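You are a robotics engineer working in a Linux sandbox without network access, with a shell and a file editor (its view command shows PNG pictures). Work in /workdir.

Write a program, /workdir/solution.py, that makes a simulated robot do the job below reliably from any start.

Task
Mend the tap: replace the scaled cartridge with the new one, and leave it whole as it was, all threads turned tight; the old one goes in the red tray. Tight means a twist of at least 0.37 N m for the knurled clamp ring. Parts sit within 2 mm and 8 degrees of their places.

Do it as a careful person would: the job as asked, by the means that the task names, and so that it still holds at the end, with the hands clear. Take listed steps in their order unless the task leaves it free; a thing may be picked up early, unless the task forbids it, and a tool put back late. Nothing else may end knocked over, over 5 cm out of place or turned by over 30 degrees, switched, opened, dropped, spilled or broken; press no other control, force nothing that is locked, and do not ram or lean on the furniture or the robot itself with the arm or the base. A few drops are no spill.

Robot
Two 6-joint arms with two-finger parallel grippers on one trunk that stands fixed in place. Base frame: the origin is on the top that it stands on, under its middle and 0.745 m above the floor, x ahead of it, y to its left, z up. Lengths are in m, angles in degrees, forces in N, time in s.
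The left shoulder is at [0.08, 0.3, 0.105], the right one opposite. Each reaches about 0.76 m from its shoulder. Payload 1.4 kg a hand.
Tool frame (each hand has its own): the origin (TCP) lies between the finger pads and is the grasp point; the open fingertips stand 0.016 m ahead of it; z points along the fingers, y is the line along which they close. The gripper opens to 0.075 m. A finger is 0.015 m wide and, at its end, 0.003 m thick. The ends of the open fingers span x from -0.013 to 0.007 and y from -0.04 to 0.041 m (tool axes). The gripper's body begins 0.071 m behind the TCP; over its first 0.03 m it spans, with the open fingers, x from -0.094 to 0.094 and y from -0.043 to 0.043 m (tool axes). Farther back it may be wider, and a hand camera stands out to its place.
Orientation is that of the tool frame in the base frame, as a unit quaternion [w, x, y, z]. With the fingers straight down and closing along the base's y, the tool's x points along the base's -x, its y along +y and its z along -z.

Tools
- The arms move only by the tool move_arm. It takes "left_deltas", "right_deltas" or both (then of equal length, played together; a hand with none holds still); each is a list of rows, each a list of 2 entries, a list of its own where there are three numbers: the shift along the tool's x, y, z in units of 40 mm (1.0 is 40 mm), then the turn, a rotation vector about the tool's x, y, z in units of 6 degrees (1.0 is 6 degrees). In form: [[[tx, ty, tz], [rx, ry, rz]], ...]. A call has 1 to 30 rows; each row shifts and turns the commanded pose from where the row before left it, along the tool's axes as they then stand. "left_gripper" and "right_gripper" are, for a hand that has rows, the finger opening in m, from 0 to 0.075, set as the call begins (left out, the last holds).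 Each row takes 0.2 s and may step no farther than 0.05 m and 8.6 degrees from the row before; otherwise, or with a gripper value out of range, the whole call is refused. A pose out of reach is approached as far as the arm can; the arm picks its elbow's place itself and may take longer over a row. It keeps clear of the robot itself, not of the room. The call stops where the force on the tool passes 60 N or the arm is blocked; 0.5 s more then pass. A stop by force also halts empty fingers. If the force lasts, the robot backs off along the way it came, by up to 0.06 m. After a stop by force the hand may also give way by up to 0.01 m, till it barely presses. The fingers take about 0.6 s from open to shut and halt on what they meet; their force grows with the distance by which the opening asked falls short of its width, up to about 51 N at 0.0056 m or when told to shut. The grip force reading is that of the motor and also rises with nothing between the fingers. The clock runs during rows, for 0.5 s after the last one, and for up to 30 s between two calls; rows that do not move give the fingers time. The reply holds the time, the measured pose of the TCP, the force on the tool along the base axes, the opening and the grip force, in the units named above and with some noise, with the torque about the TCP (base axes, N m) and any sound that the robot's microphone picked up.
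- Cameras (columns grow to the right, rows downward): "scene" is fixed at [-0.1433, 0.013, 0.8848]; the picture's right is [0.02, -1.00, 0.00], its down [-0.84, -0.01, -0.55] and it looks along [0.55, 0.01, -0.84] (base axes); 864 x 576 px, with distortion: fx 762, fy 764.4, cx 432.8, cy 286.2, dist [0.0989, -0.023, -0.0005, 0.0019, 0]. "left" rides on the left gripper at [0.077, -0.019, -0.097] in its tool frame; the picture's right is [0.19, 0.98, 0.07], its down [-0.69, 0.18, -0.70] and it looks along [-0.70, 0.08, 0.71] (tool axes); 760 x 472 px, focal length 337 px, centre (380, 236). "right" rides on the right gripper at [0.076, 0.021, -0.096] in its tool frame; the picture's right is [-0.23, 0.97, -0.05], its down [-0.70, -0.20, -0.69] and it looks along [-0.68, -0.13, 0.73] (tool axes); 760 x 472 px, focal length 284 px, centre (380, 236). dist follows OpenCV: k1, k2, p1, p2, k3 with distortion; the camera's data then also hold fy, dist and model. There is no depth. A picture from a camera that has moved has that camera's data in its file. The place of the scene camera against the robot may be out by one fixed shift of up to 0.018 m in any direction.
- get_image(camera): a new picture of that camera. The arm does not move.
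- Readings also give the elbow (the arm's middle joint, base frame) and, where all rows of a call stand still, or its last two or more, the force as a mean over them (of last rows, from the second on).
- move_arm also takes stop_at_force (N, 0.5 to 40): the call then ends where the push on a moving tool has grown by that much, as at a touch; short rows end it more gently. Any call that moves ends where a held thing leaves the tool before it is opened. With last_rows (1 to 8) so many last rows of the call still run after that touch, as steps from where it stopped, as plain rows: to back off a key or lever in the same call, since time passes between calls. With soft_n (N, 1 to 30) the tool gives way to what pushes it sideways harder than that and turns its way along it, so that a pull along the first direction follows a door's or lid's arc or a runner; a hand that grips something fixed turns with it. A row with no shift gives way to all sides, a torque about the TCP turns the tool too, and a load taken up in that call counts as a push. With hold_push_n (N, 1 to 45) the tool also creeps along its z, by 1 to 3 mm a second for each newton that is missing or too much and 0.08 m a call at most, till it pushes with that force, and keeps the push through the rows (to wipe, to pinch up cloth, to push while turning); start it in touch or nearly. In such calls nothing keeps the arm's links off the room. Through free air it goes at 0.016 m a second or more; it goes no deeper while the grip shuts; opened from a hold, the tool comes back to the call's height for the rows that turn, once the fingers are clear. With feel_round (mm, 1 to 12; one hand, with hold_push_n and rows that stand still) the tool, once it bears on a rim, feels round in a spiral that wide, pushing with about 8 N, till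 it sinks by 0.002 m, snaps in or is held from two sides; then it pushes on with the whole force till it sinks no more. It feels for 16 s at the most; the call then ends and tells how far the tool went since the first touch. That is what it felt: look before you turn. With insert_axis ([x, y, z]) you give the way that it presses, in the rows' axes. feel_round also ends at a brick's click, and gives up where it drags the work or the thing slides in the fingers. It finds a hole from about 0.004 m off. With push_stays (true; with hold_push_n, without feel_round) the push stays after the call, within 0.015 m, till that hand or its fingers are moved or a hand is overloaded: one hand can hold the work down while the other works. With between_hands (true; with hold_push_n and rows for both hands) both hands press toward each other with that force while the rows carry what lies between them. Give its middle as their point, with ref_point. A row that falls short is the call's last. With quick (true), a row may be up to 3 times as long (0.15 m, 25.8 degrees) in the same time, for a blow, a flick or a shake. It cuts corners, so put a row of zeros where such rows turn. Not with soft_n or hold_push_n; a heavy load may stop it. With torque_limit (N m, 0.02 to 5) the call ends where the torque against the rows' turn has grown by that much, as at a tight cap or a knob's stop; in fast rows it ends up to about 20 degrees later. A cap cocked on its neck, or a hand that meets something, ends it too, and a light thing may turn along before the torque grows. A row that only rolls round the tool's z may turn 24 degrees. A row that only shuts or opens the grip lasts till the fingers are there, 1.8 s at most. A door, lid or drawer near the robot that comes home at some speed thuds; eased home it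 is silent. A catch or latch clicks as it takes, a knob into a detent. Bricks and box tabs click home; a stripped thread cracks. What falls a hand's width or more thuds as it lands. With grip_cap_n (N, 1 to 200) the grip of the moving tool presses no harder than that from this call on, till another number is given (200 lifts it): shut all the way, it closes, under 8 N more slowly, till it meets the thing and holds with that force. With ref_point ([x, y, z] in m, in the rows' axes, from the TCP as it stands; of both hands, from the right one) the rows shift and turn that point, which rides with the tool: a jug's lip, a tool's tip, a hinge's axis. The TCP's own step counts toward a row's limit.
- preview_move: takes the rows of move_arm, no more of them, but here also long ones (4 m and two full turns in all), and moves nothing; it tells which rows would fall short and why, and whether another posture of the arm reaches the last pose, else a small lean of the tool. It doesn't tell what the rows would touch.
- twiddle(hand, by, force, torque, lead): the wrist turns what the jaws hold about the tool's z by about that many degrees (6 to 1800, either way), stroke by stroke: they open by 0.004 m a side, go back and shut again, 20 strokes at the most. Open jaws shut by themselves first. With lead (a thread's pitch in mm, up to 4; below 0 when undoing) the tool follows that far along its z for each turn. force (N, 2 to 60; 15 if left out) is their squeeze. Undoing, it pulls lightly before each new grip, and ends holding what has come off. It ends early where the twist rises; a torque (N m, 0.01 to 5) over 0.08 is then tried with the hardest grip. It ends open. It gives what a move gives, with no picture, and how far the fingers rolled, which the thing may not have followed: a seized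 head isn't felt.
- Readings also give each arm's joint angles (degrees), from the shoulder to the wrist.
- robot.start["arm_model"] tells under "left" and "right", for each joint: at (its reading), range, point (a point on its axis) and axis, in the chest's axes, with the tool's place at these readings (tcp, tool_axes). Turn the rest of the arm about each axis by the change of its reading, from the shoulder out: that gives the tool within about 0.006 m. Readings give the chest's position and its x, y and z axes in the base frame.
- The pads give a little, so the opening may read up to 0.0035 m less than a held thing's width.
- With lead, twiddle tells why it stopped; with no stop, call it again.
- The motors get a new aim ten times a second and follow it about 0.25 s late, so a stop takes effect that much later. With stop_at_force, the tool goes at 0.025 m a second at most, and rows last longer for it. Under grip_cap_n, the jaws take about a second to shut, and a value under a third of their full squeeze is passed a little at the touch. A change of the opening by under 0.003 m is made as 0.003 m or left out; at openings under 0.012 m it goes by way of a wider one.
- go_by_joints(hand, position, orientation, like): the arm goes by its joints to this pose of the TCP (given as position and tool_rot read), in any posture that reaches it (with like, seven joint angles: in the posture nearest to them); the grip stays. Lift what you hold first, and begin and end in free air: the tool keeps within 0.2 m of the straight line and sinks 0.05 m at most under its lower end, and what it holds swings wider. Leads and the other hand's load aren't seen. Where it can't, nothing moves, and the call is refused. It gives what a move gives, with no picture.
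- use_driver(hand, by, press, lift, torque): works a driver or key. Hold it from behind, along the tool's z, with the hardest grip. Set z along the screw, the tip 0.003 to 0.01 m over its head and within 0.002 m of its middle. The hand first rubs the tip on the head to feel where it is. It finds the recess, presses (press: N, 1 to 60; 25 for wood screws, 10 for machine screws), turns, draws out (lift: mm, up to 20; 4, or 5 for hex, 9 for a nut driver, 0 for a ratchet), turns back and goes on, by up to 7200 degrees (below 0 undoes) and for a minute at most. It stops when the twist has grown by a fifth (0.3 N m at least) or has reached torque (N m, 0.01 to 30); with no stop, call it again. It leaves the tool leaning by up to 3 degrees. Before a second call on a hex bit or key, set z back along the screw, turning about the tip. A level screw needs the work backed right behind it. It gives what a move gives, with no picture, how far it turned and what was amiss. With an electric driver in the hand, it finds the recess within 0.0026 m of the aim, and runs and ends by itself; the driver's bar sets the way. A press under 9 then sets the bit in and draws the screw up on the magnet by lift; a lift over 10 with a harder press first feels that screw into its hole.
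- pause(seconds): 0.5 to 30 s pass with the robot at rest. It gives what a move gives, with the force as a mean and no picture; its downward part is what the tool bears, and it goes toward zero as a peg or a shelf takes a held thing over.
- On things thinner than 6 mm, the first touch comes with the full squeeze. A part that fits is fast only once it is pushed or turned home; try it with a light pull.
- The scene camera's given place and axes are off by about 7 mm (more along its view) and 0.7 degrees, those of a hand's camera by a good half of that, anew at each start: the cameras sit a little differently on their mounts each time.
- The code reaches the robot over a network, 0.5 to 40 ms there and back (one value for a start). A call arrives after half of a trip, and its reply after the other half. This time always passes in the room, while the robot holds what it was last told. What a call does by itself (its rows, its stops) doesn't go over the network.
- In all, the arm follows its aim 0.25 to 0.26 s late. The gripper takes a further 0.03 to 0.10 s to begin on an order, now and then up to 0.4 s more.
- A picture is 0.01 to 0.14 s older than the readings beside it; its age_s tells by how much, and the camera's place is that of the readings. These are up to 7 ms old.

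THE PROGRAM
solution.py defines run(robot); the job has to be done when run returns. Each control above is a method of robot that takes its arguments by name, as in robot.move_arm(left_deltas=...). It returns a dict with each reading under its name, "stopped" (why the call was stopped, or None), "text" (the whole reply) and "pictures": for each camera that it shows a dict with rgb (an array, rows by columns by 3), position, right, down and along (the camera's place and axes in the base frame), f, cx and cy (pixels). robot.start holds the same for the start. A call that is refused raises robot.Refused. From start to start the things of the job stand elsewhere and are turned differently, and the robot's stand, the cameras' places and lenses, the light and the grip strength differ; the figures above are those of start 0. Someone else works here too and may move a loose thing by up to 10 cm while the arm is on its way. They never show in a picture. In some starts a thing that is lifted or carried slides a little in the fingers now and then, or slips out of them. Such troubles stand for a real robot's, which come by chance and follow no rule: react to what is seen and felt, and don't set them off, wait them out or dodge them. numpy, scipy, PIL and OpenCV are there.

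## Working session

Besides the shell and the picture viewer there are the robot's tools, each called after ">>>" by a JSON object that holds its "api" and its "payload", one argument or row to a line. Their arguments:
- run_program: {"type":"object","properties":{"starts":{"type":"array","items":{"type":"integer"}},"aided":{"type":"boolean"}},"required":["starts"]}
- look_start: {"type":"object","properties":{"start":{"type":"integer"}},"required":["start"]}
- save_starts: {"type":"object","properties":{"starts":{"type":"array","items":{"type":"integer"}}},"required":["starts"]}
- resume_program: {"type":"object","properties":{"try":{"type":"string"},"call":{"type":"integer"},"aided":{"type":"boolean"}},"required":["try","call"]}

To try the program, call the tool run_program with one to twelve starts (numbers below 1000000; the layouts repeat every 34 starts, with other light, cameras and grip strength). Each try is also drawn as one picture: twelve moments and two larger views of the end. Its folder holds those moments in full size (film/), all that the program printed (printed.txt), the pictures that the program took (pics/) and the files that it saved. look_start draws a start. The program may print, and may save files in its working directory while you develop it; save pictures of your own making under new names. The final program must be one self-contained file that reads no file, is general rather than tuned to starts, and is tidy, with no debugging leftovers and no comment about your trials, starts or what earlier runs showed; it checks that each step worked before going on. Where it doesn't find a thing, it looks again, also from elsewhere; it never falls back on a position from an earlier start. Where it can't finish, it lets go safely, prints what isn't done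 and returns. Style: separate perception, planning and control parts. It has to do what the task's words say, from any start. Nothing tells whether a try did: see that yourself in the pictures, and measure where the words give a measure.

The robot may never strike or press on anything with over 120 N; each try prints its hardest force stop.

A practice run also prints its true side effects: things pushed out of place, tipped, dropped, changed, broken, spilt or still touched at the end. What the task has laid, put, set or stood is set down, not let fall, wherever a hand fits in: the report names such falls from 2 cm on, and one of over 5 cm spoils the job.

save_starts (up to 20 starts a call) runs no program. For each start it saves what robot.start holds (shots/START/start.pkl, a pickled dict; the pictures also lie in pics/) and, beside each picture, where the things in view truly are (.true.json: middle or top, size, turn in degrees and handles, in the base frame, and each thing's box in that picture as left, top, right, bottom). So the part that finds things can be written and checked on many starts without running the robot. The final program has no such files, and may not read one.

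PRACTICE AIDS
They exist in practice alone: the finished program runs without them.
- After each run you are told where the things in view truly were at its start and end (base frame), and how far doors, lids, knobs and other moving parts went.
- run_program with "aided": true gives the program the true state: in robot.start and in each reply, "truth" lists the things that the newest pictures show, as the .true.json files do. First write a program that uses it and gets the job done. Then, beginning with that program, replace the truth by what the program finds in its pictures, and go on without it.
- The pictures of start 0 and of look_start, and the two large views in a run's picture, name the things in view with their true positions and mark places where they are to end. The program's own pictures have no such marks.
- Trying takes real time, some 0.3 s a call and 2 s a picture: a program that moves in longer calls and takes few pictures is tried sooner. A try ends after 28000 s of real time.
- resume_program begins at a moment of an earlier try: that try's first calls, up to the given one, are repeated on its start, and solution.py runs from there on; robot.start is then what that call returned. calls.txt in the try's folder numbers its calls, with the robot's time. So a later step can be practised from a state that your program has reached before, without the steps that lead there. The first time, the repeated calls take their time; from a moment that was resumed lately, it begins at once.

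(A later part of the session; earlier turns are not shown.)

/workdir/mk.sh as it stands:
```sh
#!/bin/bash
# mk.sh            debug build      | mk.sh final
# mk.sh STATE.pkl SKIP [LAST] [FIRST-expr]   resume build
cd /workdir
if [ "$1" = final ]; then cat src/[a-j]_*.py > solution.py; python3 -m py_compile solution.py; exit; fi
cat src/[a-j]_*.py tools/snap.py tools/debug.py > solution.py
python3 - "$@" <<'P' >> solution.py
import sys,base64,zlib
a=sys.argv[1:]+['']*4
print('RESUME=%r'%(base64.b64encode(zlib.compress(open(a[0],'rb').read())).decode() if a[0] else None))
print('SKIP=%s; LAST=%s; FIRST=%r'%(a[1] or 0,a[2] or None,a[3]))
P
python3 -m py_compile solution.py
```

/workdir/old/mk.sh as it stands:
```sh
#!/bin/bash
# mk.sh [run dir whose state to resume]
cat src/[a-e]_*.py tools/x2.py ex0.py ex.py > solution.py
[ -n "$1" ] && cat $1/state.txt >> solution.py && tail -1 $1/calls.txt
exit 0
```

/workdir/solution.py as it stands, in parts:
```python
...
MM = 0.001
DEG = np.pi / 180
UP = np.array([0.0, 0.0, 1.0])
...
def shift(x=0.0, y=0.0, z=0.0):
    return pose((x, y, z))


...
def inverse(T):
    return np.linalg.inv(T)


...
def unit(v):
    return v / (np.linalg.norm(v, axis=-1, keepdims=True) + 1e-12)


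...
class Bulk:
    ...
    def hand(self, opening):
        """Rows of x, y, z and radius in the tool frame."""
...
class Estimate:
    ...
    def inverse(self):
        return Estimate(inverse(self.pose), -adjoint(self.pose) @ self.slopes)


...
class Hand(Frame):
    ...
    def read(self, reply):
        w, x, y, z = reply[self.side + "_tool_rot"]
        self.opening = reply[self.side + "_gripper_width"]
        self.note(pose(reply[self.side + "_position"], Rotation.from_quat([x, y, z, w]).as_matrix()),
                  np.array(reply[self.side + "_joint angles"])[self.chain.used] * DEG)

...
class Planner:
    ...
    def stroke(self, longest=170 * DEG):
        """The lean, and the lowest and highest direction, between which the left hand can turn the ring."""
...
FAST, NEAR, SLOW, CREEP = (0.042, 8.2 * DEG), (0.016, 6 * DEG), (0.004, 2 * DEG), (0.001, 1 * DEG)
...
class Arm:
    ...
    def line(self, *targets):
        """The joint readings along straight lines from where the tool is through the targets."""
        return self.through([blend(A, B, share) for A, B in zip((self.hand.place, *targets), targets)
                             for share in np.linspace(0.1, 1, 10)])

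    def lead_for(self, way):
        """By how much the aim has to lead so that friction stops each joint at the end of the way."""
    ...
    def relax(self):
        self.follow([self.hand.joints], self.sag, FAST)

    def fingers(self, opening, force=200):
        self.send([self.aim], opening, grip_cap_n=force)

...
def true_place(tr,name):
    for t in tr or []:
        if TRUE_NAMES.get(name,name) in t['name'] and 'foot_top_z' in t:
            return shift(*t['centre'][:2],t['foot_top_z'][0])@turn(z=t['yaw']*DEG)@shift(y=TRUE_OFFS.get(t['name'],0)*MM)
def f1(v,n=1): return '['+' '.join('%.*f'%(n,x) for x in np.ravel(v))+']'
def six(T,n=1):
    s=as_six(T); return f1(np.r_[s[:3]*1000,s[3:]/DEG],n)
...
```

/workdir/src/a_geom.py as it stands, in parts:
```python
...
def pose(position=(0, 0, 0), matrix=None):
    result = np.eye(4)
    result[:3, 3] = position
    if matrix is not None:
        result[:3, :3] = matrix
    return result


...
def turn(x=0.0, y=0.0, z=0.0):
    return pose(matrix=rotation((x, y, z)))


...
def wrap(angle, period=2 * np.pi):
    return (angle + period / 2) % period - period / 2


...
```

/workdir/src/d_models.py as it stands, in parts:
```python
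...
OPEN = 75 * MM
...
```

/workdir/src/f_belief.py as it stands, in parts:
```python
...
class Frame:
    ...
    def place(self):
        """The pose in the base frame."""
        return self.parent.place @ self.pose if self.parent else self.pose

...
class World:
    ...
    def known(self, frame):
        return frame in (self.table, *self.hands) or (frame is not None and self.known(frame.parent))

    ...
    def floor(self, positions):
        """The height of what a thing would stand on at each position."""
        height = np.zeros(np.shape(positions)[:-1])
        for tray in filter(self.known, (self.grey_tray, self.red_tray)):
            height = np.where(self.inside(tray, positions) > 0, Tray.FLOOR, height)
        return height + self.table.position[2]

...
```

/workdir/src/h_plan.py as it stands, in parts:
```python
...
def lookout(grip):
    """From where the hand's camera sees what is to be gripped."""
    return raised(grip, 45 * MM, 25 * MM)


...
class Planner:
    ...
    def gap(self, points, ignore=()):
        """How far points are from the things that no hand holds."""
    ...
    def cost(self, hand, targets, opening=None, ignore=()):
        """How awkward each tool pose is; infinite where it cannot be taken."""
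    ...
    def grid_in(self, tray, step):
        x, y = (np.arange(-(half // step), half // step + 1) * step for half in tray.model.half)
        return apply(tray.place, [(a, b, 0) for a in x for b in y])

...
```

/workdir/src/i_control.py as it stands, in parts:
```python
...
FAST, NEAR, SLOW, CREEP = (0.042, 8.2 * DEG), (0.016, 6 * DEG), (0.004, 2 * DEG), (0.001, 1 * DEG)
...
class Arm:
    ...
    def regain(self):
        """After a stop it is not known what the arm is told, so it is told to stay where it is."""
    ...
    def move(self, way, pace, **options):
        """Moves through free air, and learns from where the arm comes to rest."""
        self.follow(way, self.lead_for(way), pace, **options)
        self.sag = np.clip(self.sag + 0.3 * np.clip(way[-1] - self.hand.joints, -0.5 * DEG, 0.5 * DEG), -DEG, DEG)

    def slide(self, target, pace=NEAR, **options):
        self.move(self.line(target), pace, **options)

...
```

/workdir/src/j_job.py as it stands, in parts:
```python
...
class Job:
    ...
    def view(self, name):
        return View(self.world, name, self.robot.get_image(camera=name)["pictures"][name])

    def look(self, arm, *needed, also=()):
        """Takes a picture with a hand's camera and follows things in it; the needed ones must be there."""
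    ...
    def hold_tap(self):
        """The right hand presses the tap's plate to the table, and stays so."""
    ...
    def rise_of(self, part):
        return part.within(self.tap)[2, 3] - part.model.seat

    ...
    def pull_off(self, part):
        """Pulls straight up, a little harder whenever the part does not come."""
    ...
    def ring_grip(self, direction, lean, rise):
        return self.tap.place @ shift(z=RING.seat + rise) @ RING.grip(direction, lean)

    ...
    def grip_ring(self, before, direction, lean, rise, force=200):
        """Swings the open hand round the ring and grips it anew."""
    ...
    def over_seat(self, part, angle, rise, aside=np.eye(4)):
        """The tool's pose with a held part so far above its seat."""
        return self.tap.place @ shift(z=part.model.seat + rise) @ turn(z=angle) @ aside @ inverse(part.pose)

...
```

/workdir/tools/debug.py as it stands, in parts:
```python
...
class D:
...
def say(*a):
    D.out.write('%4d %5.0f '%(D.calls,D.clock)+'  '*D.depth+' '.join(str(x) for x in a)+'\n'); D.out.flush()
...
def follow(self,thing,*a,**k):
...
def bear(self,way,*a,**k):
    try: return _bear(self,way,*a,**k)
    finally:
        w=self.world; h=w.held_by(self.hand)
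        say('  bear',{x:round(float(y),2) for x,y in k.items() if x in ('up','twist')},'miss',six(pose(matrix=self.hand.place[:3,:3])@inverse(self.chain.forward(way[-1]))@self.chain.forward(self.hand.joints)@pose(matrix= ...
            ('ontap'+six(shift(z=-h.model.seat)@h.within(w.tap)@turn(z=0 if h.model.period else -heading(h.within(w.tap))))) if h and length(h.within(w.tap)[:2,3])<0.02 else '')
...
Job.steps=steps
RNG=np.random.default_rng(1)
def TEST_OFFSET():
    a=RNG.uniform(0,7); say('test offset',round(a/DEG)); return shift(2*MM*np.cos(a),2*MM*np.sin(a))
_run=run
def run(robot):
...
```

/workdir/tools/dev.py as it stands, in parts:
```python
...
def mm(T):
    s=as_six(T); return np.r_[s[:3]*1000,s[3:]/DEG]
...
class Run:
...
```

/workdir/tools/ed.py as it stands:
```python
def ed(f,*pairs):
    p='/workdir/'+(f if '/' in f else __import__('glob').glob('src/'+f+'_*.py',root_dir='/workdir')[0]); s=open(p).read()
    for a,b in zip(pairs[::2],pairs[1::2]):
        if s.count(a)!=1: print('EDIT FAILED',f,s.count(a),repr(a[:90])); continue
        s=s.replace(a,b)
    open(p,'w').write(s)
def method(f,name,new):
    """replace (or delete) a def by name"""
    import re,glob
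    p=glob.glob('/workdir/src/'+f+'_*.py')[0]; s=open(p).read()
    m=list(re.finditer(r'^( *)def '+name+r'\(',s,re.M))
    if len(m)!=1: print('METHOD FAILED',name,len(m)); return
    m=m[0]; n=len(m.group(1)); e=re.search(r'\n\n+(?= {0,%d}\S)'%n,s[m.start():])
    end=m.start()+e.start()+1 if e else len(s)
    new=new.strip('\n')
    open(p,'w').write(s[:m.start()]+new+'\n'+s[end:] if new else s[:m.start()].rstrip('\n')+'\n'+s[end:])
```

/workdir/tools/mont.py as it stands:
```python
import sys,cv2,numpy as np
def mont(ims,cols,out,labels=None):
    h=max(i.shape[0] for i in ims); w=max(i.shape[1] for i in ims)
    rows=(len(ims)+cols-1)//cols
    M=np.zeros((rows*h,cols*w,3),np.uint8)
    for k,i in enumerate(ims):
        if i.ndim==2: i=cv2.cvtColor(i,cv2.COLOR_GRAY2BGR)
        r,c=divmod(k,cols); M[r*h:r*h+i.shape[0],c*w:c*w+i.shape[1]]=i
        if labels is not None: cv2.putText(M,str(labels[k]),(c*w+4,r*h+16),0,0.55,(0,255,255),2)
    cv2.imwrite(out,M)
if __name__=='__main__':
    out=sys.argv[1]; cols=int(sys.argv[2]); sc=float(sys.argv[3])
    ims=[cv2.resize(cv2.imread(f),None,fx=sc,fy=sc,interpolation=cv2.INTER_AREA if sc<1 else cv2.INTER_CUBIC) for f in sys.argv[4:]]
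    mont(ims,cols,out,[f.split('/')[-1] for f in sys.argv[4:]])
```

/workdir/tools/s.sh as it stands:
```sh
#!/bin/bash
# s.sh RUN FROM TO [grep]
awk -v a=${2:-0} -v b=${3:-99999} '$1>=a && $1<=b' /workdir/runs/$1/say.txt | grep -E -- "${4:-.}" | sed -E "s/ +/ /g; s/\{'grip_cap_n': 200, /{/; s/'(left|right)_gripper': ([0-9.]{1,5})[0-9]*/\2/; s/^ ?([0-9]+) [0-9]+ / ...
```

```bash
cd /workdir && for s in 2 3 9; do echo == $s; n=$(grep ">screw_on_ring" runs/020_start$s/say.txt | awk '{print $1}'); W=120 tools/s.sh 020_start$s $n $((n+9)) " r [0-9]|bear"; done;  W=120 tools/s.sh 020_start9 250 268 " l [0-9]"
```

```text
== 2
216 r 10 {0.0} [351.1 24.2 95.1] w0.0 g38 F [0 0 0] Tz0.01 
218 r 6 [356.2 68.9 41.9] w0.0 g39 F [-4 -3 1] Tz0.08 
220 r 7 [357.3 76.9 33.7] w0.0 g38 F [1 -0 2] Tz0.03 
220 bear {} miss [3.3 0.1 9.0 0.9 -0.8 -0.3] 
221 r 7 [354.8 76.7 27.4] w0.0 g39 F [1 -2 18] Tz-0.10 
221 bear {'up': -22.0} miss [-2.9 -0.1 -6.1 3.2 0.4 2.2] 
== 3
230 r 13 {0.0} [385.0 28.0 88.7] w0.0 g37 F [-0 1 2] Tz-0.02 
232 r 6 [390.1 71.7 34.6] w0.0 g38 F [1 0 -0] Tz0.03 
234 r 6 [391.9 77.7 28.1] w0.0 g39 F [-0 -2 1] Tz-0.02 
234 bear {} miss [1.7 -1.0 8.5 0.7 -0.3 -0.0] 
235 r 8 [390.8 79.3 22.5] w0.0 g38 F [0 -3 18] Tz-0.12 
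235 bear {'up': -22.0} miss [-1.0 1.9 -5.5 3.3 -0.1 2.1] 
== 9
204 r 13 {0.0} [309.9 -44.7 101.1] w0.0 g38 F [-3 -1 -1] Tz0.04 
206 r 6 [313.7 1.6 46.2] w0.0 g38 F [-2 -2 2] Tz0.03 
208 r 6 [317.5 10.8 38.9] w0.0 g38 F [-0 -2 3] Tz-0.01 
208 bear {} miss [2.4 2.0 9.0 1.8 -0.5 0.3] 
209 r 6 [316.2 11.0 34.5] w0.0 g38 F [1 -4 16] Tz-0.05 
209 bear {'up': -22.0} miss [-1.1 0.2 -4.4 3.0 0 1.9] 
250 l 1 {0.067} [317.4 55.3 131.4] w66.8 g0 F [0 -0 -0] Tz-0.02 
251 l 5 [314.9 55.1 128.6] w66.8 g0 F [3 -2 2] Tz0.07 
253 l 1 [314.2 55.7 128.8] w66.8 g0 F [0 0 -1] Tz-0.01 
254 l 1 [315.1 55.6 130.0] w66.8 g0 F [-0 0 -2] Tz0.03 
255 l 1 {0.0} [315.4 56.0 129.6] w48.6 g57 F [-2 0 1] Tz0.09 
256 l 1 [315.5 56.3 129.6] w48.6 g57 F [-1 -2 0] Tz0.40 
257 l 1 [315.7 57.0 129.4] w48.6 g57 F [-1 -0 -0] Tz0.39 
258 l 1 [315.6 57.2 129.4] w48.6 g57 F [-2 -0 0] Tz0.41 
259 l 1 [315.5 57.4 129.4] w48.6 g57 F [-2 -0 -0] Tz0.42 
260 l 1 [316.0 57.9 129.8] w48.6 g57 F [-0 -0 1] Tz0.40 
261 l 1 [316.2 58.4 129.7] w48.6 g57 F [-3 1 -0] Tz0.40 
262 l 1 [316.2 58.5 129.8] w48.6 g57 F [-1 1 1] Tz0.36 
263 l 1 [315.9 58.4 129.8] w48.6 g57 F [-0 0 1] Tz0.54 
264 l 1 [316.2 59.1 129.7] w48.6 g57 F [-2 0 -0] Tz0.42 
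265 l 1 [316.0 59.1 129.7] w48.6 g57 F [-1 -1 -1] Tz0.42 
266 l 1 [315.7 58.8 129.3] w48.6 g56 F [2 2 -0] Tz-0.01 
267 l 1 {0.067} [315.5 58.6 129.3] w66.6 g0 F [0 0 -0] Tz0.01 
268 l 3 [315.7 58.2 150.7] w66.6 g0 F [-1 2 -1] Tz-0.03 
```

View /workdir/runs/020_start2/film.png

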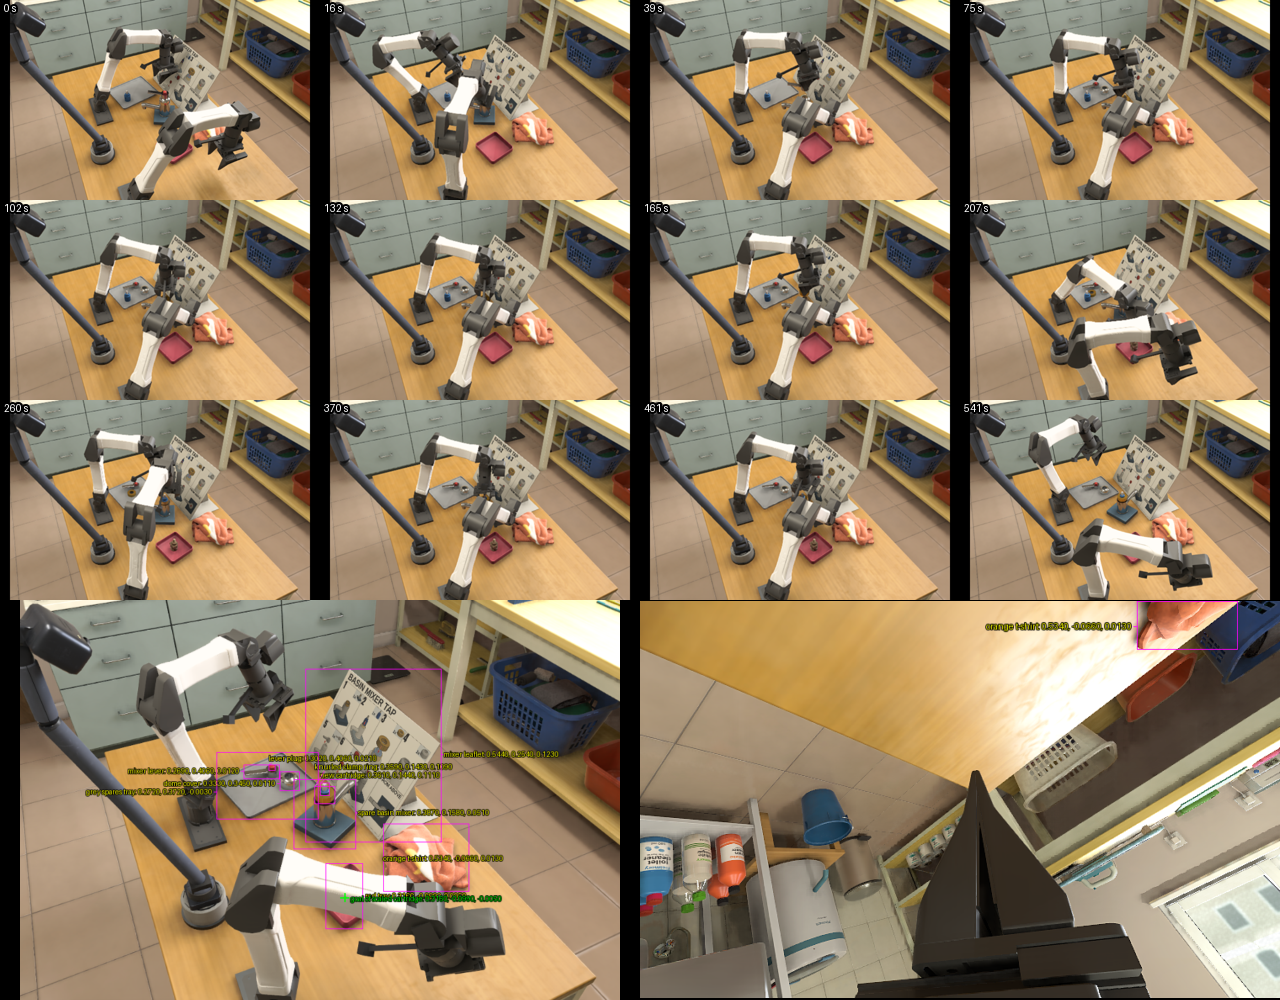

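```bash
cd /workdir && cat > /tmp/e.py <<'E'
exec(open('tools/ed.py').read())
import re
method('i','bear','''
    def bear(self, way, force=(0, 0, 0), pace=NEAR, **options):
        """Goes along joint readings and ends up pressing with a force (N, base axes)."""
        slopes = self.chain.slopes(way[-1] + self.hand.offsets)[1]
        self.follow(way, self.lead_for(way) + np.dot(force, slopes[:3]) / self.STIFFNESS, pace, **options)
''')
p='src/j_job.py'; s=open(p).read()
s=re.sub(r'up=(-?[\w.]+)',r'force=\1 * UP',s); open(p,'w').write(s)
ed('tools/debug.py',"{x:round(float(y),2) for x,y in k.items() if x in ('up','twist')}","f1(k['force'],0) if 'force' in k else ''",
'''RNG=np.random.default_rng(1)
def TEST_OFFSET():
    a=RNG.uniform(0,7); say('test offset',round(a/DEG)); return shift(2*MM*np.cos(a),2*MM*np.sin(a))
''','')
ed('./mk.sh','tools/debug.py > solution.py','tools/debug.py > solution.py; [ -n "$4" ] && cat ex.py >> solution.py')
E
python3 /tmp/e.py; grep -n "force=" src/j_job.py | cut -c1-150
cat > ex.py <<'E'
def ex(j):
    w=j.world; L,R=j.arms
    lean,low,high=j.plan.stroke(); mid=(low+high)/2
    def tr():
        j.view('left'); B=true_place(D.truth,'tap'); C=true_place(D.truth,'clamp ring'); say('TRUE tap',six(B,0),'ring',six(inverse(B)@C,0))
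    j.grip_ring(1.74,mid,lean,0); tr()
    q=w.right.joints
    R.bear([q],force=-40*UP); q=w.right.joints
    for k in range(1,5): L.bear(L.line(j.ring_grip(mid-k*2.2*DEG,lean,0)))
    L.relax(); tr(); L.fingers(0.067)
    j.grip_ring(mid,mid+0.01,lean,0)
    t=np.cross(UP,unit((w.right.position-j.tap.position)*[1,1,0]))
    for k in range(1,10):
        F=min(3.5*k,14)
        R.bear([q],force=-40*UP+F*t)
        L.bear(L.line(j.ring_grip(mid-k*2.2*DEG,lean,0)),force=-F*t)
        if k%3==0: tr()
    R.bear([q],force=-22*UP); L.relax(); tr()
E
./mk.sh runs/020_start2/state_262.pkl 99 "" "[('x',ex,j)]"; grep -E " r 1[0-9] " runs/020_start[23]/say.txt | head -20 | cut -c1-140
```

```text
138:        arm.bear([arm.hand.joints], force=-self.HOLD_FORCE * UP)
228:            arm.bear(arm.line(raised(start, risen)), force=force * UP)
247:    def grip_ring(self, before, direction, lean, rise, force=200):
270:                arm.bear(arm.line(raised(start, 5 * MM)), force=2.5 * UP)
341:        arm.bear(arm.line(self.over_seat(part, angle, rim - 3 * MM)), force=-2.5 * UP, pace=SLOW)
352:            arm.bear(arm.line(tipped(-1, 3, 1)), force=-3.0 * UP, pace=SLOW)
353:            arm.bear(arm.line(tipped(-1, -4, 1), tipped(-2, -3.5, 0), tipped(-3, 0, 0)), force=-3.0 * UP, pace=CREEP)
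360:            arm.bear(arm.line(raised(start, max(before - 5 * MM, 0) - first)), force=-force * UP, pace=(0.008, 3 * DEG))
runs/020_start2/say.txt:   7    16     . move r 11  [282.2 0.7 208.6] w75.0 g0 F [0 2 2] Tz-0.08  
runs/020_start2/say.txt: 135   200     . move r 13 {'right_gripper': 0.075} [314.0 -381.8 203.1] w74.7 g0 F [1 -0 1] Tz-0.02  
runs/020_start2/say.txt: 156   230       . move r 12 {'right_gripper': 0.075} [325.9 34.5 232.4] w74.7 g0 F [2 0 0] Tz0.05  
runs/020_start2/say.txt: 216   292         . move r 10 {'right_gripper': 0.0} [351.1 24.2 95.1] w0.0 g38 F [0 0 0] Tz0.01  
runs/020_start2/say.txt: 395   534       . move r 10  [385.9 19.4 252.7] w0.0 g39 F [1 1 -1] Tz-0.02  
runs/020_start2/say.txt: 396   538     . move r 13  [337.3 -398.1 155.0] w0.0 g39 F [1 -0 -2] Tz0.04  
runs/020_start3/say.txt:   7    17     . move r 12  [289.8 14.5 207.4] w75.0 g0 F [-2 -4 -3] Tz0.06  
runs/020_start3/say.txt:   9    21       . move r 10 {'right_gripper': 0.0} [383.9 16.6 81.5] w0.0 g42 F [1 1 1] Tz-0.05  
runs/020_start3/say.txt: 132   208     . move r 15 {'right_gripper': 0.075} [294.2 -383.9 200.1] w75.0 g0 F [2 0 3] Tz-0.06  
runs/020_start3/say.txt: 172   256       . move r 12 {'right_gripper': 0.075} [342.9 12.3 208.0] w75.0 g0 F [2 1 2] Tz0.05  
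runs/020_start3/say.txt: 230   316         . move r 13 {'right_gripper': 0.0} [385.0 28.0 88.7] w0.0 g37 F [-0 1 2] Tz-0.02  
runs/020_start3/say.txt: 296   444         . move r 10  [416.9 24.6 246.0] w0.0 g38 F [2 0 -0] Tz-0.05  
runs/020_start3/say.txt: 297   447       . move r 11 {'right_gripper': 0.075} [343.9 -21.1 277.9] w74.5 g0 F [-3 -1 -4] Tz-0.07  
runs/020_start3/say.txt: 326   490     . move r 12  [310.0 -398.3 147.7] w74.5 g0 F [-1 2 -2] Tz0.03  
```

>>> {"api": "resume_program", "payload": {
  "try": "020_start2",
  "call": 262,
  "aided": true
}}

```text
start 2: the program ran to its end; ended at 439 s after 45 calls; force stops 0; side effects: mt knurled ring is still touched; picture: runs/021_start2/film.png
truly, at the start (base frame, m): spare basin mixer middle [0.334, 0.132, 0.051], turned -115.0 degrees; new cartridge middle [0.219, 0.317, 0.029], turned -60.0 degrees; dome cover middle [0.363, 0.118, 0.111], turned -115.0 degrees; mixer lever middle [0.333, 0.133, 0.148], turned -115.0 degrees; lever plug middle [0.363, 0.118, 0.158], turned -115.0 degrees; mixer leaflet middle [0.544, 0.254, 0.123], turned -84.0 degrees; grey spares tray middle [0.271, 0.372, -0.003], turned -77.0 degrees; red tray middle [0.316, -0.099, 0.005], turned -74.0 degrees; orange t-shirt middle [0.534, -0.066, 0.013], its own corners (two of the hem, then the upper outer ends) [[0.583, -0.041, -0.006], [0.53, -0.072, -0.008], [0.498, -0.006, -0.008], [0.583, -0.179, -0.008]], the middle of its top edge [0.49, -0.103, -0.007], 22% lying open
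truly, at the end (base frame, m): spare basin mixer middle [0.248, 0.374, 0.105], turned -64.0 degrees; new cartridge middle [0.274, 0.387, 0.165], turned -64.0 degrees; knurled clamp ring middle [0.276, 0.387, 0.163], turned -60.0 degrees; dome cover middle [0.333, 0.345, 0.011], turned -119.0 degrees; mixer lever middle [0.269, 0.406, 0.012], turned -90.0 degrees; scaled cartridge middle [0.315, -0.096, 0.029], turned -140.0 degrees; red tray top [0.316, -0.099, -0.005], turned -74.0 degrees; grey spares tray middle [0.272, 0.372, -0.003], turned -77.0 degrees; mixer leaflet middle [0.544, 0.254, 0.123], turned -84.0 degrees; red tray middle [0.316, -0.099, 0.005], turned -74.0 degrees; orange t-shirt middle [0.534, -0.066, 0.012], its own corners (two of the hem, then the upper outer ends) [[0.583, -0.041, -0.006], [0.53, -0.072, -0.008], [0.498, -0.006, -0.008], [0.582, -0.179, -0.008]], the middle of its top edge [0.49, -0.103, -0.007], 22% lying open
The tap is mended.
```

```bash
cd /workdir; W=130 tools/s.sh 021_start2 262 330 | grep -v -E "bear|see"; grep -h "see r" runs/020_start3/say.txt | cut -c1-130 | sed -E 's/ +/ /g'
```

```text
262 >attempt ex _
262 >grip_ring 1.74 1.474 0.2793 0
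263 l 3 [360.7 121.0 119.7] w66.9 g0 F [2 -0 1] Tz0.06 
265 l 1 [361.0 122.1 120.5] w66.9 g0 F [1 -2 0] Tz-0.02 
266 l 1 [361.2 122.8 120.7] w66.9 g0 F [3 -3 2] Tz-0.01 
267 l 1 {0.0} [361.4 123.5 120.9] w49.3 g50 F [-1 -0 0] Tz0.04 
268 TRUE tap [361 121 -9 -0 -0 -112] ring [1 1 110 0 0 6]
269 r 6 [355.2 78.1 26.9] w0.0 g38 F [1 -7 16] Tz0.01 
270 l 1 [361.4 123.3 120.8] w49.3 g50 F [-3 -1 0] Tz0.34 
271 l 1 [361.2 124.3 120.5] w49.3 g50 F [-2 -0 0] Tz0.40 
272 l 1 [361.2 124.6 120.5] w49.3 g50 F [0 0 -0] Tz0.51 
273 l 1 [361.3 125.4 120.5] w49.2 g51 F [-3 2 -4] Tz0.60 
274 l 1 [360.8 124.9 120.4] w49.2 g50 F [1 -0 1] Tz-0.05 
275 TRUE tap [362 123 -9 -0 -0 -117] ring [1 -0 110 0 0 6]
276 l 1 {0.067} [361.1 125.6 120.5] w67.2 g0 F [-1 -0 -0] Tz0.04 
276 >grip_ring 1.474 1.484 0.2793 0
277 l 2 [361.1 124.1 120.7] w67.2 g0 F [-2 1 -1] Tz0.01 
279 l 1 {0.0} [361.8 124.0 120.9] w49.3 g50 F [-0 -0 0] Tz0.00 
280 r 3 [353.8 79.7 25.2] w0.0 g39 F [-2 -4 13] Tz0.04 
281 l 2 [361.3 124.0 120.7] w49.3 g50 F [2 -2 1] Tz0.45 
282 r 1 [354.6 79.2 25.1] w0.0 g38 F [-2 -2 12] Tz0.03 
283 l 2 [360.3 124.1 120.8] w49.3 g50 F [5 -3 3] Tz0.73 
284 r 2 [356.9 77.5 25.2] w0.0 g39 F [-6 -3 12] Tz-0.01 
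285 l 1 [359.1 124.3 120.6] w49.3 g50 F [5 -1 3] Tz0.79 
286 TRUE tap [361 123 -9 -0 -0 -118] ring [0 -0 110 0 0 6]
287 r 2 [357.5 76.9 24.9] w0.0 g39 F [-6 -2 12] Tz0.07 
288 l 2 [359.1 124.1 120.5] w49.3 g50 F [7 -1 3] Tz0.87 
289 r 1 [357.5 76.7 24.9] w0.0 g38 F [-6 -3 11] Tz0.10 
290 l 1 [359.7 123.6 120.3] w49.3 g50 F [6 -1 3] Tz0.84 
291 r 1 [357.8 76.4 24.9] w0.0 g39 F [-6 -3 12] Tz0.13 
292 l 1 [360.2 123.2 120.2] w49.3 g50 F [5 -1 2] Tz0.84 
293 TRUE tap [362 122 -9 -0 -0 -122] ring [-0 1 110 0 0 4]
294 r 1 [358.1 76.4 24.9] w0.0 g39 F [-6 -3 12] Tz0.09 
295 l 1 [360.8 122.6 120.2] w49.3 g50 F [4 -0 0] Tz0.84 
296 r 1 [358.2 76.3 24.9] w0.0 g38 F [-7 -4 12] Tz0.06 
297 l 1 [361.2 122.3 120.2] w49.3 g50 F [6 -1 2] Tz0.85 
298 r 1 [358.2 76.2 24.9] w0.0 g38 F [-6 -3 13] Tz0.09 
299 l 1 [361.8 122.2 120.3] w49.3 g50 F [1 2 -0] Tz0.81 
300 TRUE tap [364 120 -9 -0 -0 -128] ring [-0 -1 110 0 0 4]
301 r 6 [354.8 81.6 30.0] w0.0 g39 F [-2 -3 2] Tz0.05 
302 l 3 [362.7 121.8 120.9] w49.3 g50 F [1 -1 0] Tz0.05 
303 TRUE tap [362 121 -9 -0 -0 -131] ring [0 -0 110 0 0 4]
303 >withdraw
303 >clear_view
303 >stop_helping
304 r 4 [381.3 95.1 118.1] w0.0 g38 F [1 -0 0] Tz-0.08 
305 r 9 [392.6 36.0 216.1] w0.0 g38 F [1 3 -3] Tz-0.02 
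306 r 14 [335.7 -398.6 162.1] w0.0 g39 F [3 -1 2] Tz-0.01 
307 l 11 [276.8 386.1 175.8] w49.3 g50 F [2 -0 -11] Tz-0.03 
307 END cpu 2
 8 17 see r tap True 0.50/0.50 n1050 d[8.0 3.5 -11.1 -1.4 -1.1 0.8] err[1 2 3 1]
 8 17 see r new cartridge True 0.64/0.64 n338 d[1.2 -3.9 -2.2 0.3 -0.1 0.5] err[-1 9 2 -1]
 8 17 see r grey tray True 0.94/0.94 n322 d[-0.3 1.2 0.0 0.0 0.0 0.1] err[-1 4 2 -0]
 8 17 see r red tray True 0.92/0.91 n46 d[0.5 -1.2 0.0 -0.0 0.0 0.3] err[-2 -1 2 -1]
 10 21 see r tap True 0.50/0.50 n928 d[-5.6 0.2 2.4 -0.7 0.3 0.2] err[5 4 1 0]
 12 23 see r tap True 0.43/0.43 n705 d[-2.1 -1.3 3.3 0.1 0.3 0.4] err[5 4 2 1]
 175 260 see r tap True 0.53/0.53 n775 d[0.8 -0.9 -3.3 -0.3 -0.2 -0.0] err[6 0 -0 1]
 175 260 see r new cartridge True 0.58/0.59 n257 d[-1.4 -1.0 1.9 -0.3 -0.4 0.3] held[21.6 0.3 62.4 -0.3 21.8 -0.1] ontap[
 179 262 see r tap True 0.54/0.54 n725 d[0.1 0.1 -0.1 -0.0 0.0 -0.0] err[6 -0 1 1]
 179 262 see r new cartridge True 0.57/0.57 n265 d[-0.2 0.0 -0.0 -0.1 -0.0 -0.1] held[21.7 0.3 62.3 -0.2 21.8 -0.0] ontap
 203 286 see r tap True 0.53/0.53 n742 d[0.1 0.0 -0.0 -0.0 0.0 -0.0] err[6 -0 1 1]
 203 286 see r new cartridge True 0.50/0.50 n278 d[0.2 -0.1 0.9 0.3 0.2 -0.1] ontap[0.0 -0.4 -0.5 -0.8 -0.1 0.8] TRUE[0
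 213 299 see r tap True 0.52/0.52 n1014 d[-0.1 -0.1 -0.1 -0.0 0.0 0.0] err[6 -0 0 1]
 213 299 see r clamp ring True 0.67/0.68 n116 d[0.1 -0.3 1.3 0.0 -0.2 0.0] held[4.2 0.1 19.7 -0.1 21.6 -0.0] ontap[-1.0 -
 216 301 see r tap True 0.55/0.55 n728 d[0.0 -0.0 -0.1 -0.0 0.0 -0.0] err[6 -0 1 1]
 216 301 see r clamp ring True 0.63/0.63 n106 d[0.4 -0.2 0.4 -0.0 0.0 -0.0] held[4.2 0.1 19.6 -0.1 21.6 -0.0] ontap[-0.9 
 219 303 see r tap True 0.55/0.55 n766 d[0.0 0.0 -0.1 -0.0 0.0 -0.0] err[6 -0 0 1]
 219 303 see r clamp ring True 0.64/0.64 n105 d[0.2 0.1 -0.0 -0.1 0.0 -0.0] held[4.2 0.1 19.6 -0.1 21.6 -0.0] ontap[-0.6 
 229 312 see r tap True 0.54/0.54 n782 d[-0.2 -0.0 0.0 -0.0 0.0 0.0] err[6 -0 0 1]
 229 312 see r clamp ring True 0.57/0.57 n160 d[0.2 -0.1 0.2 -0.2 -0.1 -0.0] ontap[0.4 0.1 3.9 -0.2 0.0 -0.0] TRUE[-1 0
 231 316 see r tap True 0.53/0.53 n788 d[-1.0 0.1 1.6 0.0 0.2 -0.0] err[6 -0 0 1]
 233 318 see r tap True 0.42/0.42 n637 d[-1.6 -1.3 3.7 0.1 0.1 0.2] err[6 1 0 1]
 287 431 see r tap True 0.44/0.44 n601 d[-2.4 -0.1 0.3 -0.1 0.2 0.2] err[7 2 -0 1]
 287 431 see r clamp ring True 0.58/0.59 n109 d[0.8 -0.0 -0.1 0.1 0.2 0.0] ontap[0.2 0.0 -0.5 -0.1 -0.1 -0.0] TRUE[-1 0
 300 449 see r tap True 0.56/0.56 n327 d[3.6 0.3 -5.3 -0.4 -0.4 -0.3] err[7 2 -0 1]
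 300 449 see r dome True 0.73/0.73 n95 d[-0.8 0.1 0.4 -0.1 -0.1 0.0] held[4.5 -0.0 20.8 -0.1 22.3 -0.0] ontap[0.9 -0.7 62
 303 451 see r tap True 0.67/0.68 n106 d[0.6 -0.2 -0.2 -0.0 -0.1 -0.0] err[6 2 0 1]
 303 451 see r dome True 0.72/0.74 n91 d[0.1 -0.3 0.4 0.1 0.1 -0.0] held[4.5 -0.0 20.8 -0.1 22.4 -0.0] ontap[0.5 -1.0 27.
 325 486 see r tap True 0.56/0.52 n87 d[-0.1 -0.6 0.2 -0.1 0.0 -0.0] err[6 2 -0 1]
 325 486 see r dome True 0.63/0.63 n148 d[0.1 0.7 -0.1 0.1 0.2 -0.2] ontap[0.2 0.2 16.5 -2.4 -12.6 0.0] TRUE[-5 2 10 0 
```

```bash
cd /workdir
cat > ex.py <<'E'
def ex(j):
    w=j.world; L,R=j.arms; part=w.dome; angle=5.934; rim=part.model.travel
    R.regain(); L.regain()
    j.hold_tap()
    L.regain(); say('right force after left go_by_joints',L.reply['right_wrist_force'])
    R.regain(); R.bear([w.right.joints],force=-22*UP)
    rng=np.random.default_rng(0)
    for k in range(10):
        L.slide(j.over_seat(part,angle,rim+5*MM)); j.look(L,j.tap,also=[part])
        side=rng.uniform(0,6.28); a=rng.uniform(0,6.28); E=shift(1.5*MM*np.cos(a),1.5*MM*np.sin(a)); tip=(5,8)[k%2]*DEG
        say('TRIAL side %.0f err dir rel %.0f tip %.0f'%(side/DEG,wrap(a-side)/DEG,tip/DEG))
        def tipped(rise, offset, share):
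            return j.over_seat(part, angle, rim + rise * MM, E@turn(z=side) @ shift(offset * MM) @ turn(y=share * tip) @ turn(z=-side))
        d=(j.tap.place@turn(z=angle+side))[:3,0]
        L.move(L.line(tipped(5,3,1)),NEAR)
        L.bear(L.line(tipped(-1,3,1)),force=-2*UP,pace=SLOW)
        L.bear(L.line(tipped(-3,-1,1)),force=-3*UP-4*d,pace=SLOW)
        L.bear(L.line(tipped(-6,0,0)),force=-3*UP-2*d,pace=SLOW)
        say('RESULT rise %.1f'%(j.rise_of(part)/MM))
        L.relax()
        L.slide(j.over_seat(part,angle,rim+5*MM))
        if j.rise_of(part)<rim: j.pull_off(part)
    Job.withdraw=lambda s:None
E
./mk.sh runs/020_start3/state_305.pkl 99 "" "[('x',ex,j)]"
```

```text
(no output)
```

>>> {"api": "resume_program", "payload": {
  "try": "020_start3",
  "call": 305,
  "aided": true
}}

```text
start 3: the program ran to its end; ended at 556 s after 91 calls; force stops 0; side effects: mt body is still touched; mt dome is still touched; picture: runs/022_start3/film.png
truly, at the start (base frame, m): spare basin mixer middle [0.36, 0.126, 0.053], turned -84.0 degrees; new cartridge middle [0.24, 0.309, 0.031], turned -108.0 degrees; dome cover middle [0.392, 0.129, 0.114], turned -84.0 degrees; mixer lever middle [0.359, 0.126, 0.15], turned -84.0 degrees; lever plug middle [0.392, 0.129, 0.16], turned -84.0 degrees; red tray top [0.342, -0.089, -0.003], turned -94.0 degrees; grey spares tray middle [0.301, 0.375, -0.001], turned -87.0 degrees; mixer leaflet middle [0.589, 0.242, 0.126], turned -90.0 degrees; red tray middle [0.342, -0.089, 0.007], turned -94.0 degrees; orange t-shirt middle [0.559, -0.079, 0.015], its own corners (two of the hem, then the upper outer ends) [[0.61, -0.057, -0.004], [0.555, -0.085, -0.005], [0.528, -0.016, -0.006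], [0.6, -0.195, -0.005]], the middle of its top edge [0.513, -0.113, -0.005], 22% lying open
truly, at the end (base frame, m): spare basin mixer middle [0.36, 0.127, 0.053], turned -84.0 degrees; new cartridge middle [0.391, 0.13, 0.113], turned -84.0 degrees; knurled clamp ring middle [0.392, 0.13, 0.111], turned -130.0 degrees; dome cover middle [0.393, 0.13, 0.142], turned -104.0 degrees; mixer lever middle [0.266, 0.386, 0.014], turned -61.0 degrees; lever plug middle [0.295, 0.402, 0.024], turned -61.0 degrees; scaled cartridge middle [0.339, -0.085, 0.031], turned -141.0 degrees; red tray top [0.342, -0.089, -0.003], turned -94.0 degrees; red tray middle [0.342, -0.089, 0.007], turned -94.0 degrees; mixer leaflet middle [0.589, 0.242, 0.126], turned -90.0 degrees; orange t-shirt middle [0.559, -0.079, 0.015], its own corners (two of the hem, then the upper outer ends) [[0.61, -0.057, -0.004], [0.555, -0.085, -0.005], [0.528, -0.016, -0.006], [0.6, -0.195, -0.005]], the middle of its top edge [0.513, -0.113, -0.005], 22% lying open; grey spares tray middle [0.301, 0.375, -0.001], turned -87.0 degrees
The tap is mended.
```

```bash
cd /workdir; W=170 tools/s.sh 022_start3 0 999 "TRIAL|RESULT|bear|right force|!!|see l dome" | sed -E 's/miss \[[^]]*\]//; s/d\[.*ontap/ontap/'
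```

```text
312 bear  
313 bear [-0 -0 -22]  
314 right force after left go_by_joints [-0.8, -2.6, 18.3]
316 bear [-0 -0 -22]  
318 see l dome 0.64/0.64 n169 ontap[0.0 -0.3 28.5 -0.1 0 -0.0] TRUE[-1 0 29 0 0 -20]
318 TRIAL side 229 err dir rel -132 tip 5
320 bear [-0 -0 -2]  ontap[-3.7 -1.7 21.9 2.2 -4.1 -0.0]
321 bear [2 -3 -3]  ontap[2.1 -0.4 14.9 1.4 -3.7 -0.0]
322 bear [1 -2 -3]  ontap[1.5 -0.4 11.9 -0.8 0.1 -0.0]
322 RESULT rise 11.9
326 see l dome 0.64/0.65 n169 ontap[0.2 0.1 27.7 -0.1 0.1 -0.0] TRUE[-1 0 28 0 0 -20]
326 TRIAL side 15 err dir rel -9 tip 8
328 bear [-0 -0 -2]  ontap[3.5 -1.0 20.3 0.6 8.1 0.0]
329 bear [-0 4 -3]  ontap[-0.3 0.4 20.3 0.8 7.7 -0.0]
330 bear [-0 2 -3]  ontap[-2.1 0.3 9.2 -0.9 0.8 0.0]
330 RESULT rise 9.2
334 see l dome 0.64/0.64 n168 ontap[0.7 0.1 27.6 -0.1 0 0.0] TRUE[-1 0 28 0 0 -20]
334 TRIAL side 293 err dir rel 36 tip 5
336 bear [-0 -0 -2]  ontap[0.3 -6.0 21.9 4.7 0.5 0.0]
337 bear [4 1 -3]  ontap[-0.9 1.9 14.3 4.4 0.5 0.0]
338 bear [2 0 -3]  ontap[-1.4 0.7 12.2 0 0.6 0.0]
338 RESULT rise 12.2
342 see l dome 0.65/0.65 n168 ontap[0.4 0.1 28.8 0.2 0.1 0.0] TRUE[0 0 29 0 0 -20]
342 TRIAL side 218 err dir rel 44 tip 8
344 bear [-0 -0 -2]  ontap[-4.0 -4.2 22.6 2.4 -7.4 -0.0]
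345 bear [2 -4 -3]  ontap[1.8 -0.8 19.3 2.5 -7.4 -0.0]
346 bear [1 -2 -3]  ontap[1.3 -1.1 12.3 -0.5 0.1 -0.0]
346 RESULT rise 12.3
350 see l dome 0.63/0.64 n168 ontap[0.8 -0.3 28.3 0.1 -0.1 -0.0] TRUE[0 0 28 0 0 -20]
350 TRIAL side 196 err dir rel 141 tip 5
352 bear [-0 -0 -2]  ontap[-3.1 -1.9 23.1 -0.5 -4.7 0.0]
353 bear [0 -4 -3]  ontap[0.3 -3.0 22.4 -0.1 -4.2 0.0]
354 bear [0 -2 -3]  ontap[0.6 -2.2 21.4 0.4 -0.1 0.0]
354 RESULT rise 21.4
358 see l dome 0.64/0.64 n168 ontap[1.1 -1.0 28.1 0 -0.1 0.0] TRUE[1 -1 28 0 0 -20]
358 TRIAL side 294 err dir rel 67 tip 8
360 bear [-0 -0 -2]  ontap[1.1 -5.5 21.7 7.6 0.9 -0.0]
361 bear [4 1 -3]  ontap[-1.0 1.6 16.5 7.6 1.1 -0.0]
362 bear [2 0 -3]  ontap[-1.2 1.1 12.1 -0.3 0.9 -0.0]
362 RESULT rise 12.1
366 see l dome 0.64/0.65 n168 ontap[1.1 -0.9 28.1 0.1 0.1 -0.0] TRUE[1 -1 28 0 0 -20]
366 TRIAL side 309 err dir rel 64 tip 5
368 bear [-0 -0 -2]  ontap[1.1 -4.8 21.7 4.6 1.8 -0.0]
369 bear [4 2 -3]  ontap[-1.8 1.5 15.5 4.3 2.0 0.0]
370 bear [2 1 -3]  ontap[-1.5 1.1 11.4 -0.4 0.9 0.0]
370 RESULT rise 11.4
374 see l dome 0.63/0.64 n168 ontap[0.9 -0.4 28.8 0 -0.1 -0.0] TRUE[0 0 29 0 0 -20]
374 TRIAL side 263 err dir rel 161 tip 8
376 bear [-0 -0 -2]  ontap[-1.9 -3.4 21.3 6.7 -3.5 -0.0]
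377 bear [4 -1 -3]  ontap[0.1 1.4 15.8 6.3 -3.2 0.0]
378 bear [2 -1 -3]  ontap[-0.2 0.9 11.7 -0.6 0.7 -0.0]
378 RESULT rise 11.7
382 see l dome 0.64/0.65 n167 ontap[0.8 -0.2 28.6 0 -0.1 0.0] TRUE[0 0 29 0 0 -19]
382 TRIAL side 311 err dir rel -116 tip 5
384 bear [-0 -0 -2]  ontap[-1.4 -3.6 23.9 4.7 1.9 0.0]
385 bear [4 2 -3]  ontap[-3.7 -1.5 23.1 4.3 1.3 0.0]
386 bear [2 1 -3]  ontap[-3.5 -1.1 21.8 0.4 -0.2 0.0]
386 RESULT rise 21.8
390 see l dome 0.63/0.63 n167 ontap[-0.1 -0.1 29.6 0.3 0 -0.0] TRUE[-1 0 29 0 0 -19]
390 TRIAL side 108 err dir rel 44 tip 8
392 bear [-0 -0 -2]  ontap[-1.7 4.0 20.7 -8.1 0.4 0.0]
393 bear [-4 -0 -3]  ontap[0.7 0.9 20.3 -7.8 0 0.0]
394 bear [-2 -0 -3]  ontap[0.7 1.1 23.0 0.7 -0.5 -0.0]
394 RESULT rise 23.0
```

```bash
cd /workdir
cat tools/t_plan.py; export OMP_NUM_THREADS=1 OPENBLAS_NUM_THREADS=1; python3 - <<'E'
exec(open('/workdir/tools/dev.py').read())
r=Run('020_start10'); c=max(r.looks); v=r.view(c); w=r.w; p=Planner(w); part=w.ring; hand=w.left
print(c,[ (t.name,mm(t.place).round(0)) for t in w.things if w.known(t)])
pos=p.grid_in(w.grey_tray,14*MM); pos=np.c_[pos[:,:2],w.floor(pos)]
room=np.minimum(*(p.gap(pos+UP*h,[part]) for h in (0.005,0.06)))-0.025
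pl=np.array([[pose(q)@turn(z=a) for a in np.arange(18)*20*DEG] for q in pos]); grip=inverse(part.pose)
c1=p.cost(hand,pl@grip,0.074,[part]); c2=p.cost(hand,lookout(pl@grip),OPEN,[part])
print((room*1000).round().reshape(15,17).astype(int)); print(np.minimum((c1+.5*c2).min(1),9).round(0).reshape(15,17).astype(int))
E
```

```text
exec(open('/workdir/tools/dev.py').read())
def put(h,T,w=None):
    h.joints=h.readings_for(T)[0][0]; h.correct(np.zeros(12))
    if w is not None: h.opening=w
def desc(h,T):
    return '%d/%d'%(wrap(bearing(-T[:3,0])-bearing(T[:3,3]-h.chain.foot))/DEG,round(np.arcsin(-T[2,0])/DEG))
for s in eval(sys.argv[1]):
    W=World(start(s)); T=truth(s); P=Planner(W); o=[]; t0=time.time(); L,R=W.hands
    if 'new cartridge' not in T: continue
    W.table.pose=shift(z=T['spare basin mixer']['foot_top_z'][0])
    for th,n in ((W.tap,'spare basin mixer'),(W.grey_tray,'grey spares tray'),(W.red_tray,'red tray'),(W.new,'new cartridge')): W.stand(th,true_pose(T[n]),doubt(1,1))
    worst=[]
    def go(h,X,w=None):
        way=P.route(h,X,w); c=P.clearance(h,way,w,travelling=True); worst.append(int(c.min()*1000)); put(h,X,w)
    try:
        go(L,P.rest(L)); go(R,P.rest(R))
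        for h in (L,R): go(h,P.viewpoint(h,W.tap.position+UP*0.07,0.32,(12,24,36),P.on_tap()))
        H=P.hold(R); go(R,raised(H,0.02)@shift(z=-0.07),0); put(R,H,0); o.append('hold %d/%d/%d'%(wrap(bearing(H[:3,2])-bearing(W.tap.position-R.chain.foot))/DEG,180-tilt(H)/DEG,R.joints[5]/DEG))
        for p in (W.lever,W.dome,W.ring,W.old):
            if p is W.ring:
                lean,a,b=P.stroke(); ah=bearing(-apply(inverse(W.tap.place),L.chain.foot)); o.append('stroke %d:%d..%d'%(round(lean/DEG),round((a-ah)/DEG),round((b-ah)/DEG))); g=RING.grip((a+b)/2,lean)
            else: g=P.grip_to_remove(p)
            G=p.place@g; go(L,lookout(G),OPEN); put(L,raised(G,p.model.lift+0.015),p.model.width); p.attach(L,inverse(g),doubt(1,1)); o.append(p.name[:3]+' '+desc(L,G))
            if L.chain.margin(L.joints)<DEG: o.append('LIFT!')
            if p is W.old:
                put(R,raised(H,0.015)@shift(z=-0.05)); go(R,P.rest(R),OPEN); pl,c=P.tray_spots(L,p,g); X=cheapest(pl,c,'tray'); o.append('c%.1f off%d'%(c.min(),length(X[:2,3]-W.red_tray.position[:2])*1000))
            else: X=P.parking(L,p)
            go(L,raised(X@g,0.045)); W.stand(p,X,doubt(1,1)); put(L,lookout(X@g)); o.append('>r%d %s'%(length((X[:3,3]-L.chain.foot)[:2])*100,desc(L,X@g)))
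        go(L,P.viewpoint(L,W.new.position+UP*0.035,0.19,ignore=[W.new]),OPEN)
        for p in (W.new,W.ring,W.dome,W.lever):
            g=P.grip_to_fit(p); G=p.place@g; go(L,lookout(G),OPEN); put(L,raised(G,0.025),p.model.width); p.attach(L,inverse(g),doubt(1,1)); a=P.fitting_turn(p)
            if p is W.new:
                o.append('new r%d '%(length((G[:3,3]-L.chain.foot)[:2])*100)+desc(L,G))
                if a is None:
                    X=P.parking(L,p); W.stand(p,X,doubt(1,1)); g=P.grip_to_fit(p); p.attach(L,inverse(g),doubt(1,1)); a=P.fitting_turn(p); o.append('REGRIP')
                al=bearing(W.tap.position-L.chain.foot); go(R,P.viewpoint(R,W.tap.position+UP*0.11,0.28,(34,42),P.on_tap(),lambda a:2*np.cos(a-al)**2))
            X=W.tap.place@shift(z=p.model.seat+p.model.lift+0.014)@turn(z=a)@g; go(L,X); o.append('>'+desc(L,X)); W.seat(p)
    except Trouble as e: o.append('TROUBLE '+str(e))
    print(s,*o,'minclr',min(worst),np.argmin(worst),'%.0fs'%(time.time()-t0),flush=True)
103 [('tap', array([265.,  48.,  -6.,  -0.,   0., -90.])), ('grey tray', array([293., 272.,  -6.,   0.,  -0.,  94.])), ('red tray', array([ 319., -144.,   -7.,   -0.,    0.,   13.])), ('old cartridge', array([265.,  48.,  80.,  -0.,   0., -90.])), ('new cartridge', array([245., 220.,  -2.,  -0.,  -0., 152.])), ('clamp ring', array([ 264.,   51.,  160.,   -1.,   -0., -175.])), ('dome', array([352., 235.,  -2.,   0.,  -0., -80.])), ('lever', array([319., 303.,  -2.,   0.,   0., -80.]))]
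[[-27 -27 -27 -27 -27 -27 -27 -27 -27 -27 -27 -27 -27 -27 -27 -27 -27]
 [-22 -14 -14 -14 -14 -14 -14 -14 -14 -14 -14 -14 -14 -14 -14 -14 -22]
 [-22  -8 -13 -21 -24 -21 -13  -2   0   0 -10 -19 -21 -14  -4  -8 -22]
 [-22  -9 -22 -30 -30 -30 -21  -8   5  -4 -18 -30 -30 -23 -10  -8 -22]
 [-22 -11 -25 -30 -30 -30 -25 -11   3  -4 -18 -30 -30 -23 -10  -8 -22]
 [-22  -9 -22 -30 -30 -30 -22  -9   5   0 -11 -20 -22 -15  -5  -8 -22]
 [-22  -8 -14 -22 -26 -22 -14  -3   7   7  -1  -7  -8  -4   4  -8 -22]
 [-22  -8  -3  -9 -12 -12 -15 -12  -4  -6  -7  -8  -9  -4   6  -8 -22]
 [-22  -8   6   1 -12 -24 -29 -24 -13 -13 -13 -13 -13  -7   4  -8 -22]
 [-22  -8   6  -2 -16 -30 -30 -30 -16 -13 -13 -13 -13  -8   3  -8 -22]
 [-22  -8   6   0 -13 -24 -30 -25 -13 -10  -9  -8  -7  -4   6  -8 -22]
 [-22  -8   6   6  -5 -13 -17 -13  -5   1   2   3   5   7   6  -8 -22]
 [-22  -8   0   0   0   0  -3  -1   0   0   0   0   0   0   0  -8 -22]
 [-22 -14 -14 -14 -14 -14 -14 -14 -14 -14 -14 -14 -14 -14 -14 -14 -22]
 [-27 -27 -27 -27 -27 -27 -27 -27 -27 -27 -27 -27 -27 -27 -27 -27 -27]]
[[1 2 3 2 2 2 2 2 2 1 1 1 2 2 2 2 1]
 [1 3 3 3 3 4 4 2 3 2 2 3 3 2 2 2 2]
 [3 3 3 3 2 3 4 4 3 3 3 1 1 3 3 2 2]
 [2 9 3 2 3 2 3 4 9 5 2 1 1 3 3 9 3]
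 [3 1 1 2 2 2 1 1 1 1 2 2 0 2 1 1 5]
 [1 1 1 2 2 2 3 4 9 9 3 2 1 2 3 1 9]
 [1 2 3 3 3 2 3 3 9 4 2 1 2 3 9 3 9]
 [0 2 3 4 2 2 2 4 4 4 3 2 2 3 9 9 9]
 [0 2 3 9 3 1 2 9 2 1 2 2 4 5 3 9 9]
 [0 1 1 2 3 2 2 1 0 0 1 2 2 2 1 9 9]
 [0 1 1 0 1 1 1 2 1 2 3 2 1 0 4 5 9]
 [0 1 3 2 1 1 1 2 3 3 3 1 1 2 4 2 9]
 [0 1 2 2 1 1 1 1 1 1 1 1 1 3 9 2 9]
 [0 0 0 0 1 1 2 3 3 2 2 1 1 1 1 4 9]
 [0 0 0 0 0 0 0 1 1 0 0 0 0 0 1 2 2]]
```

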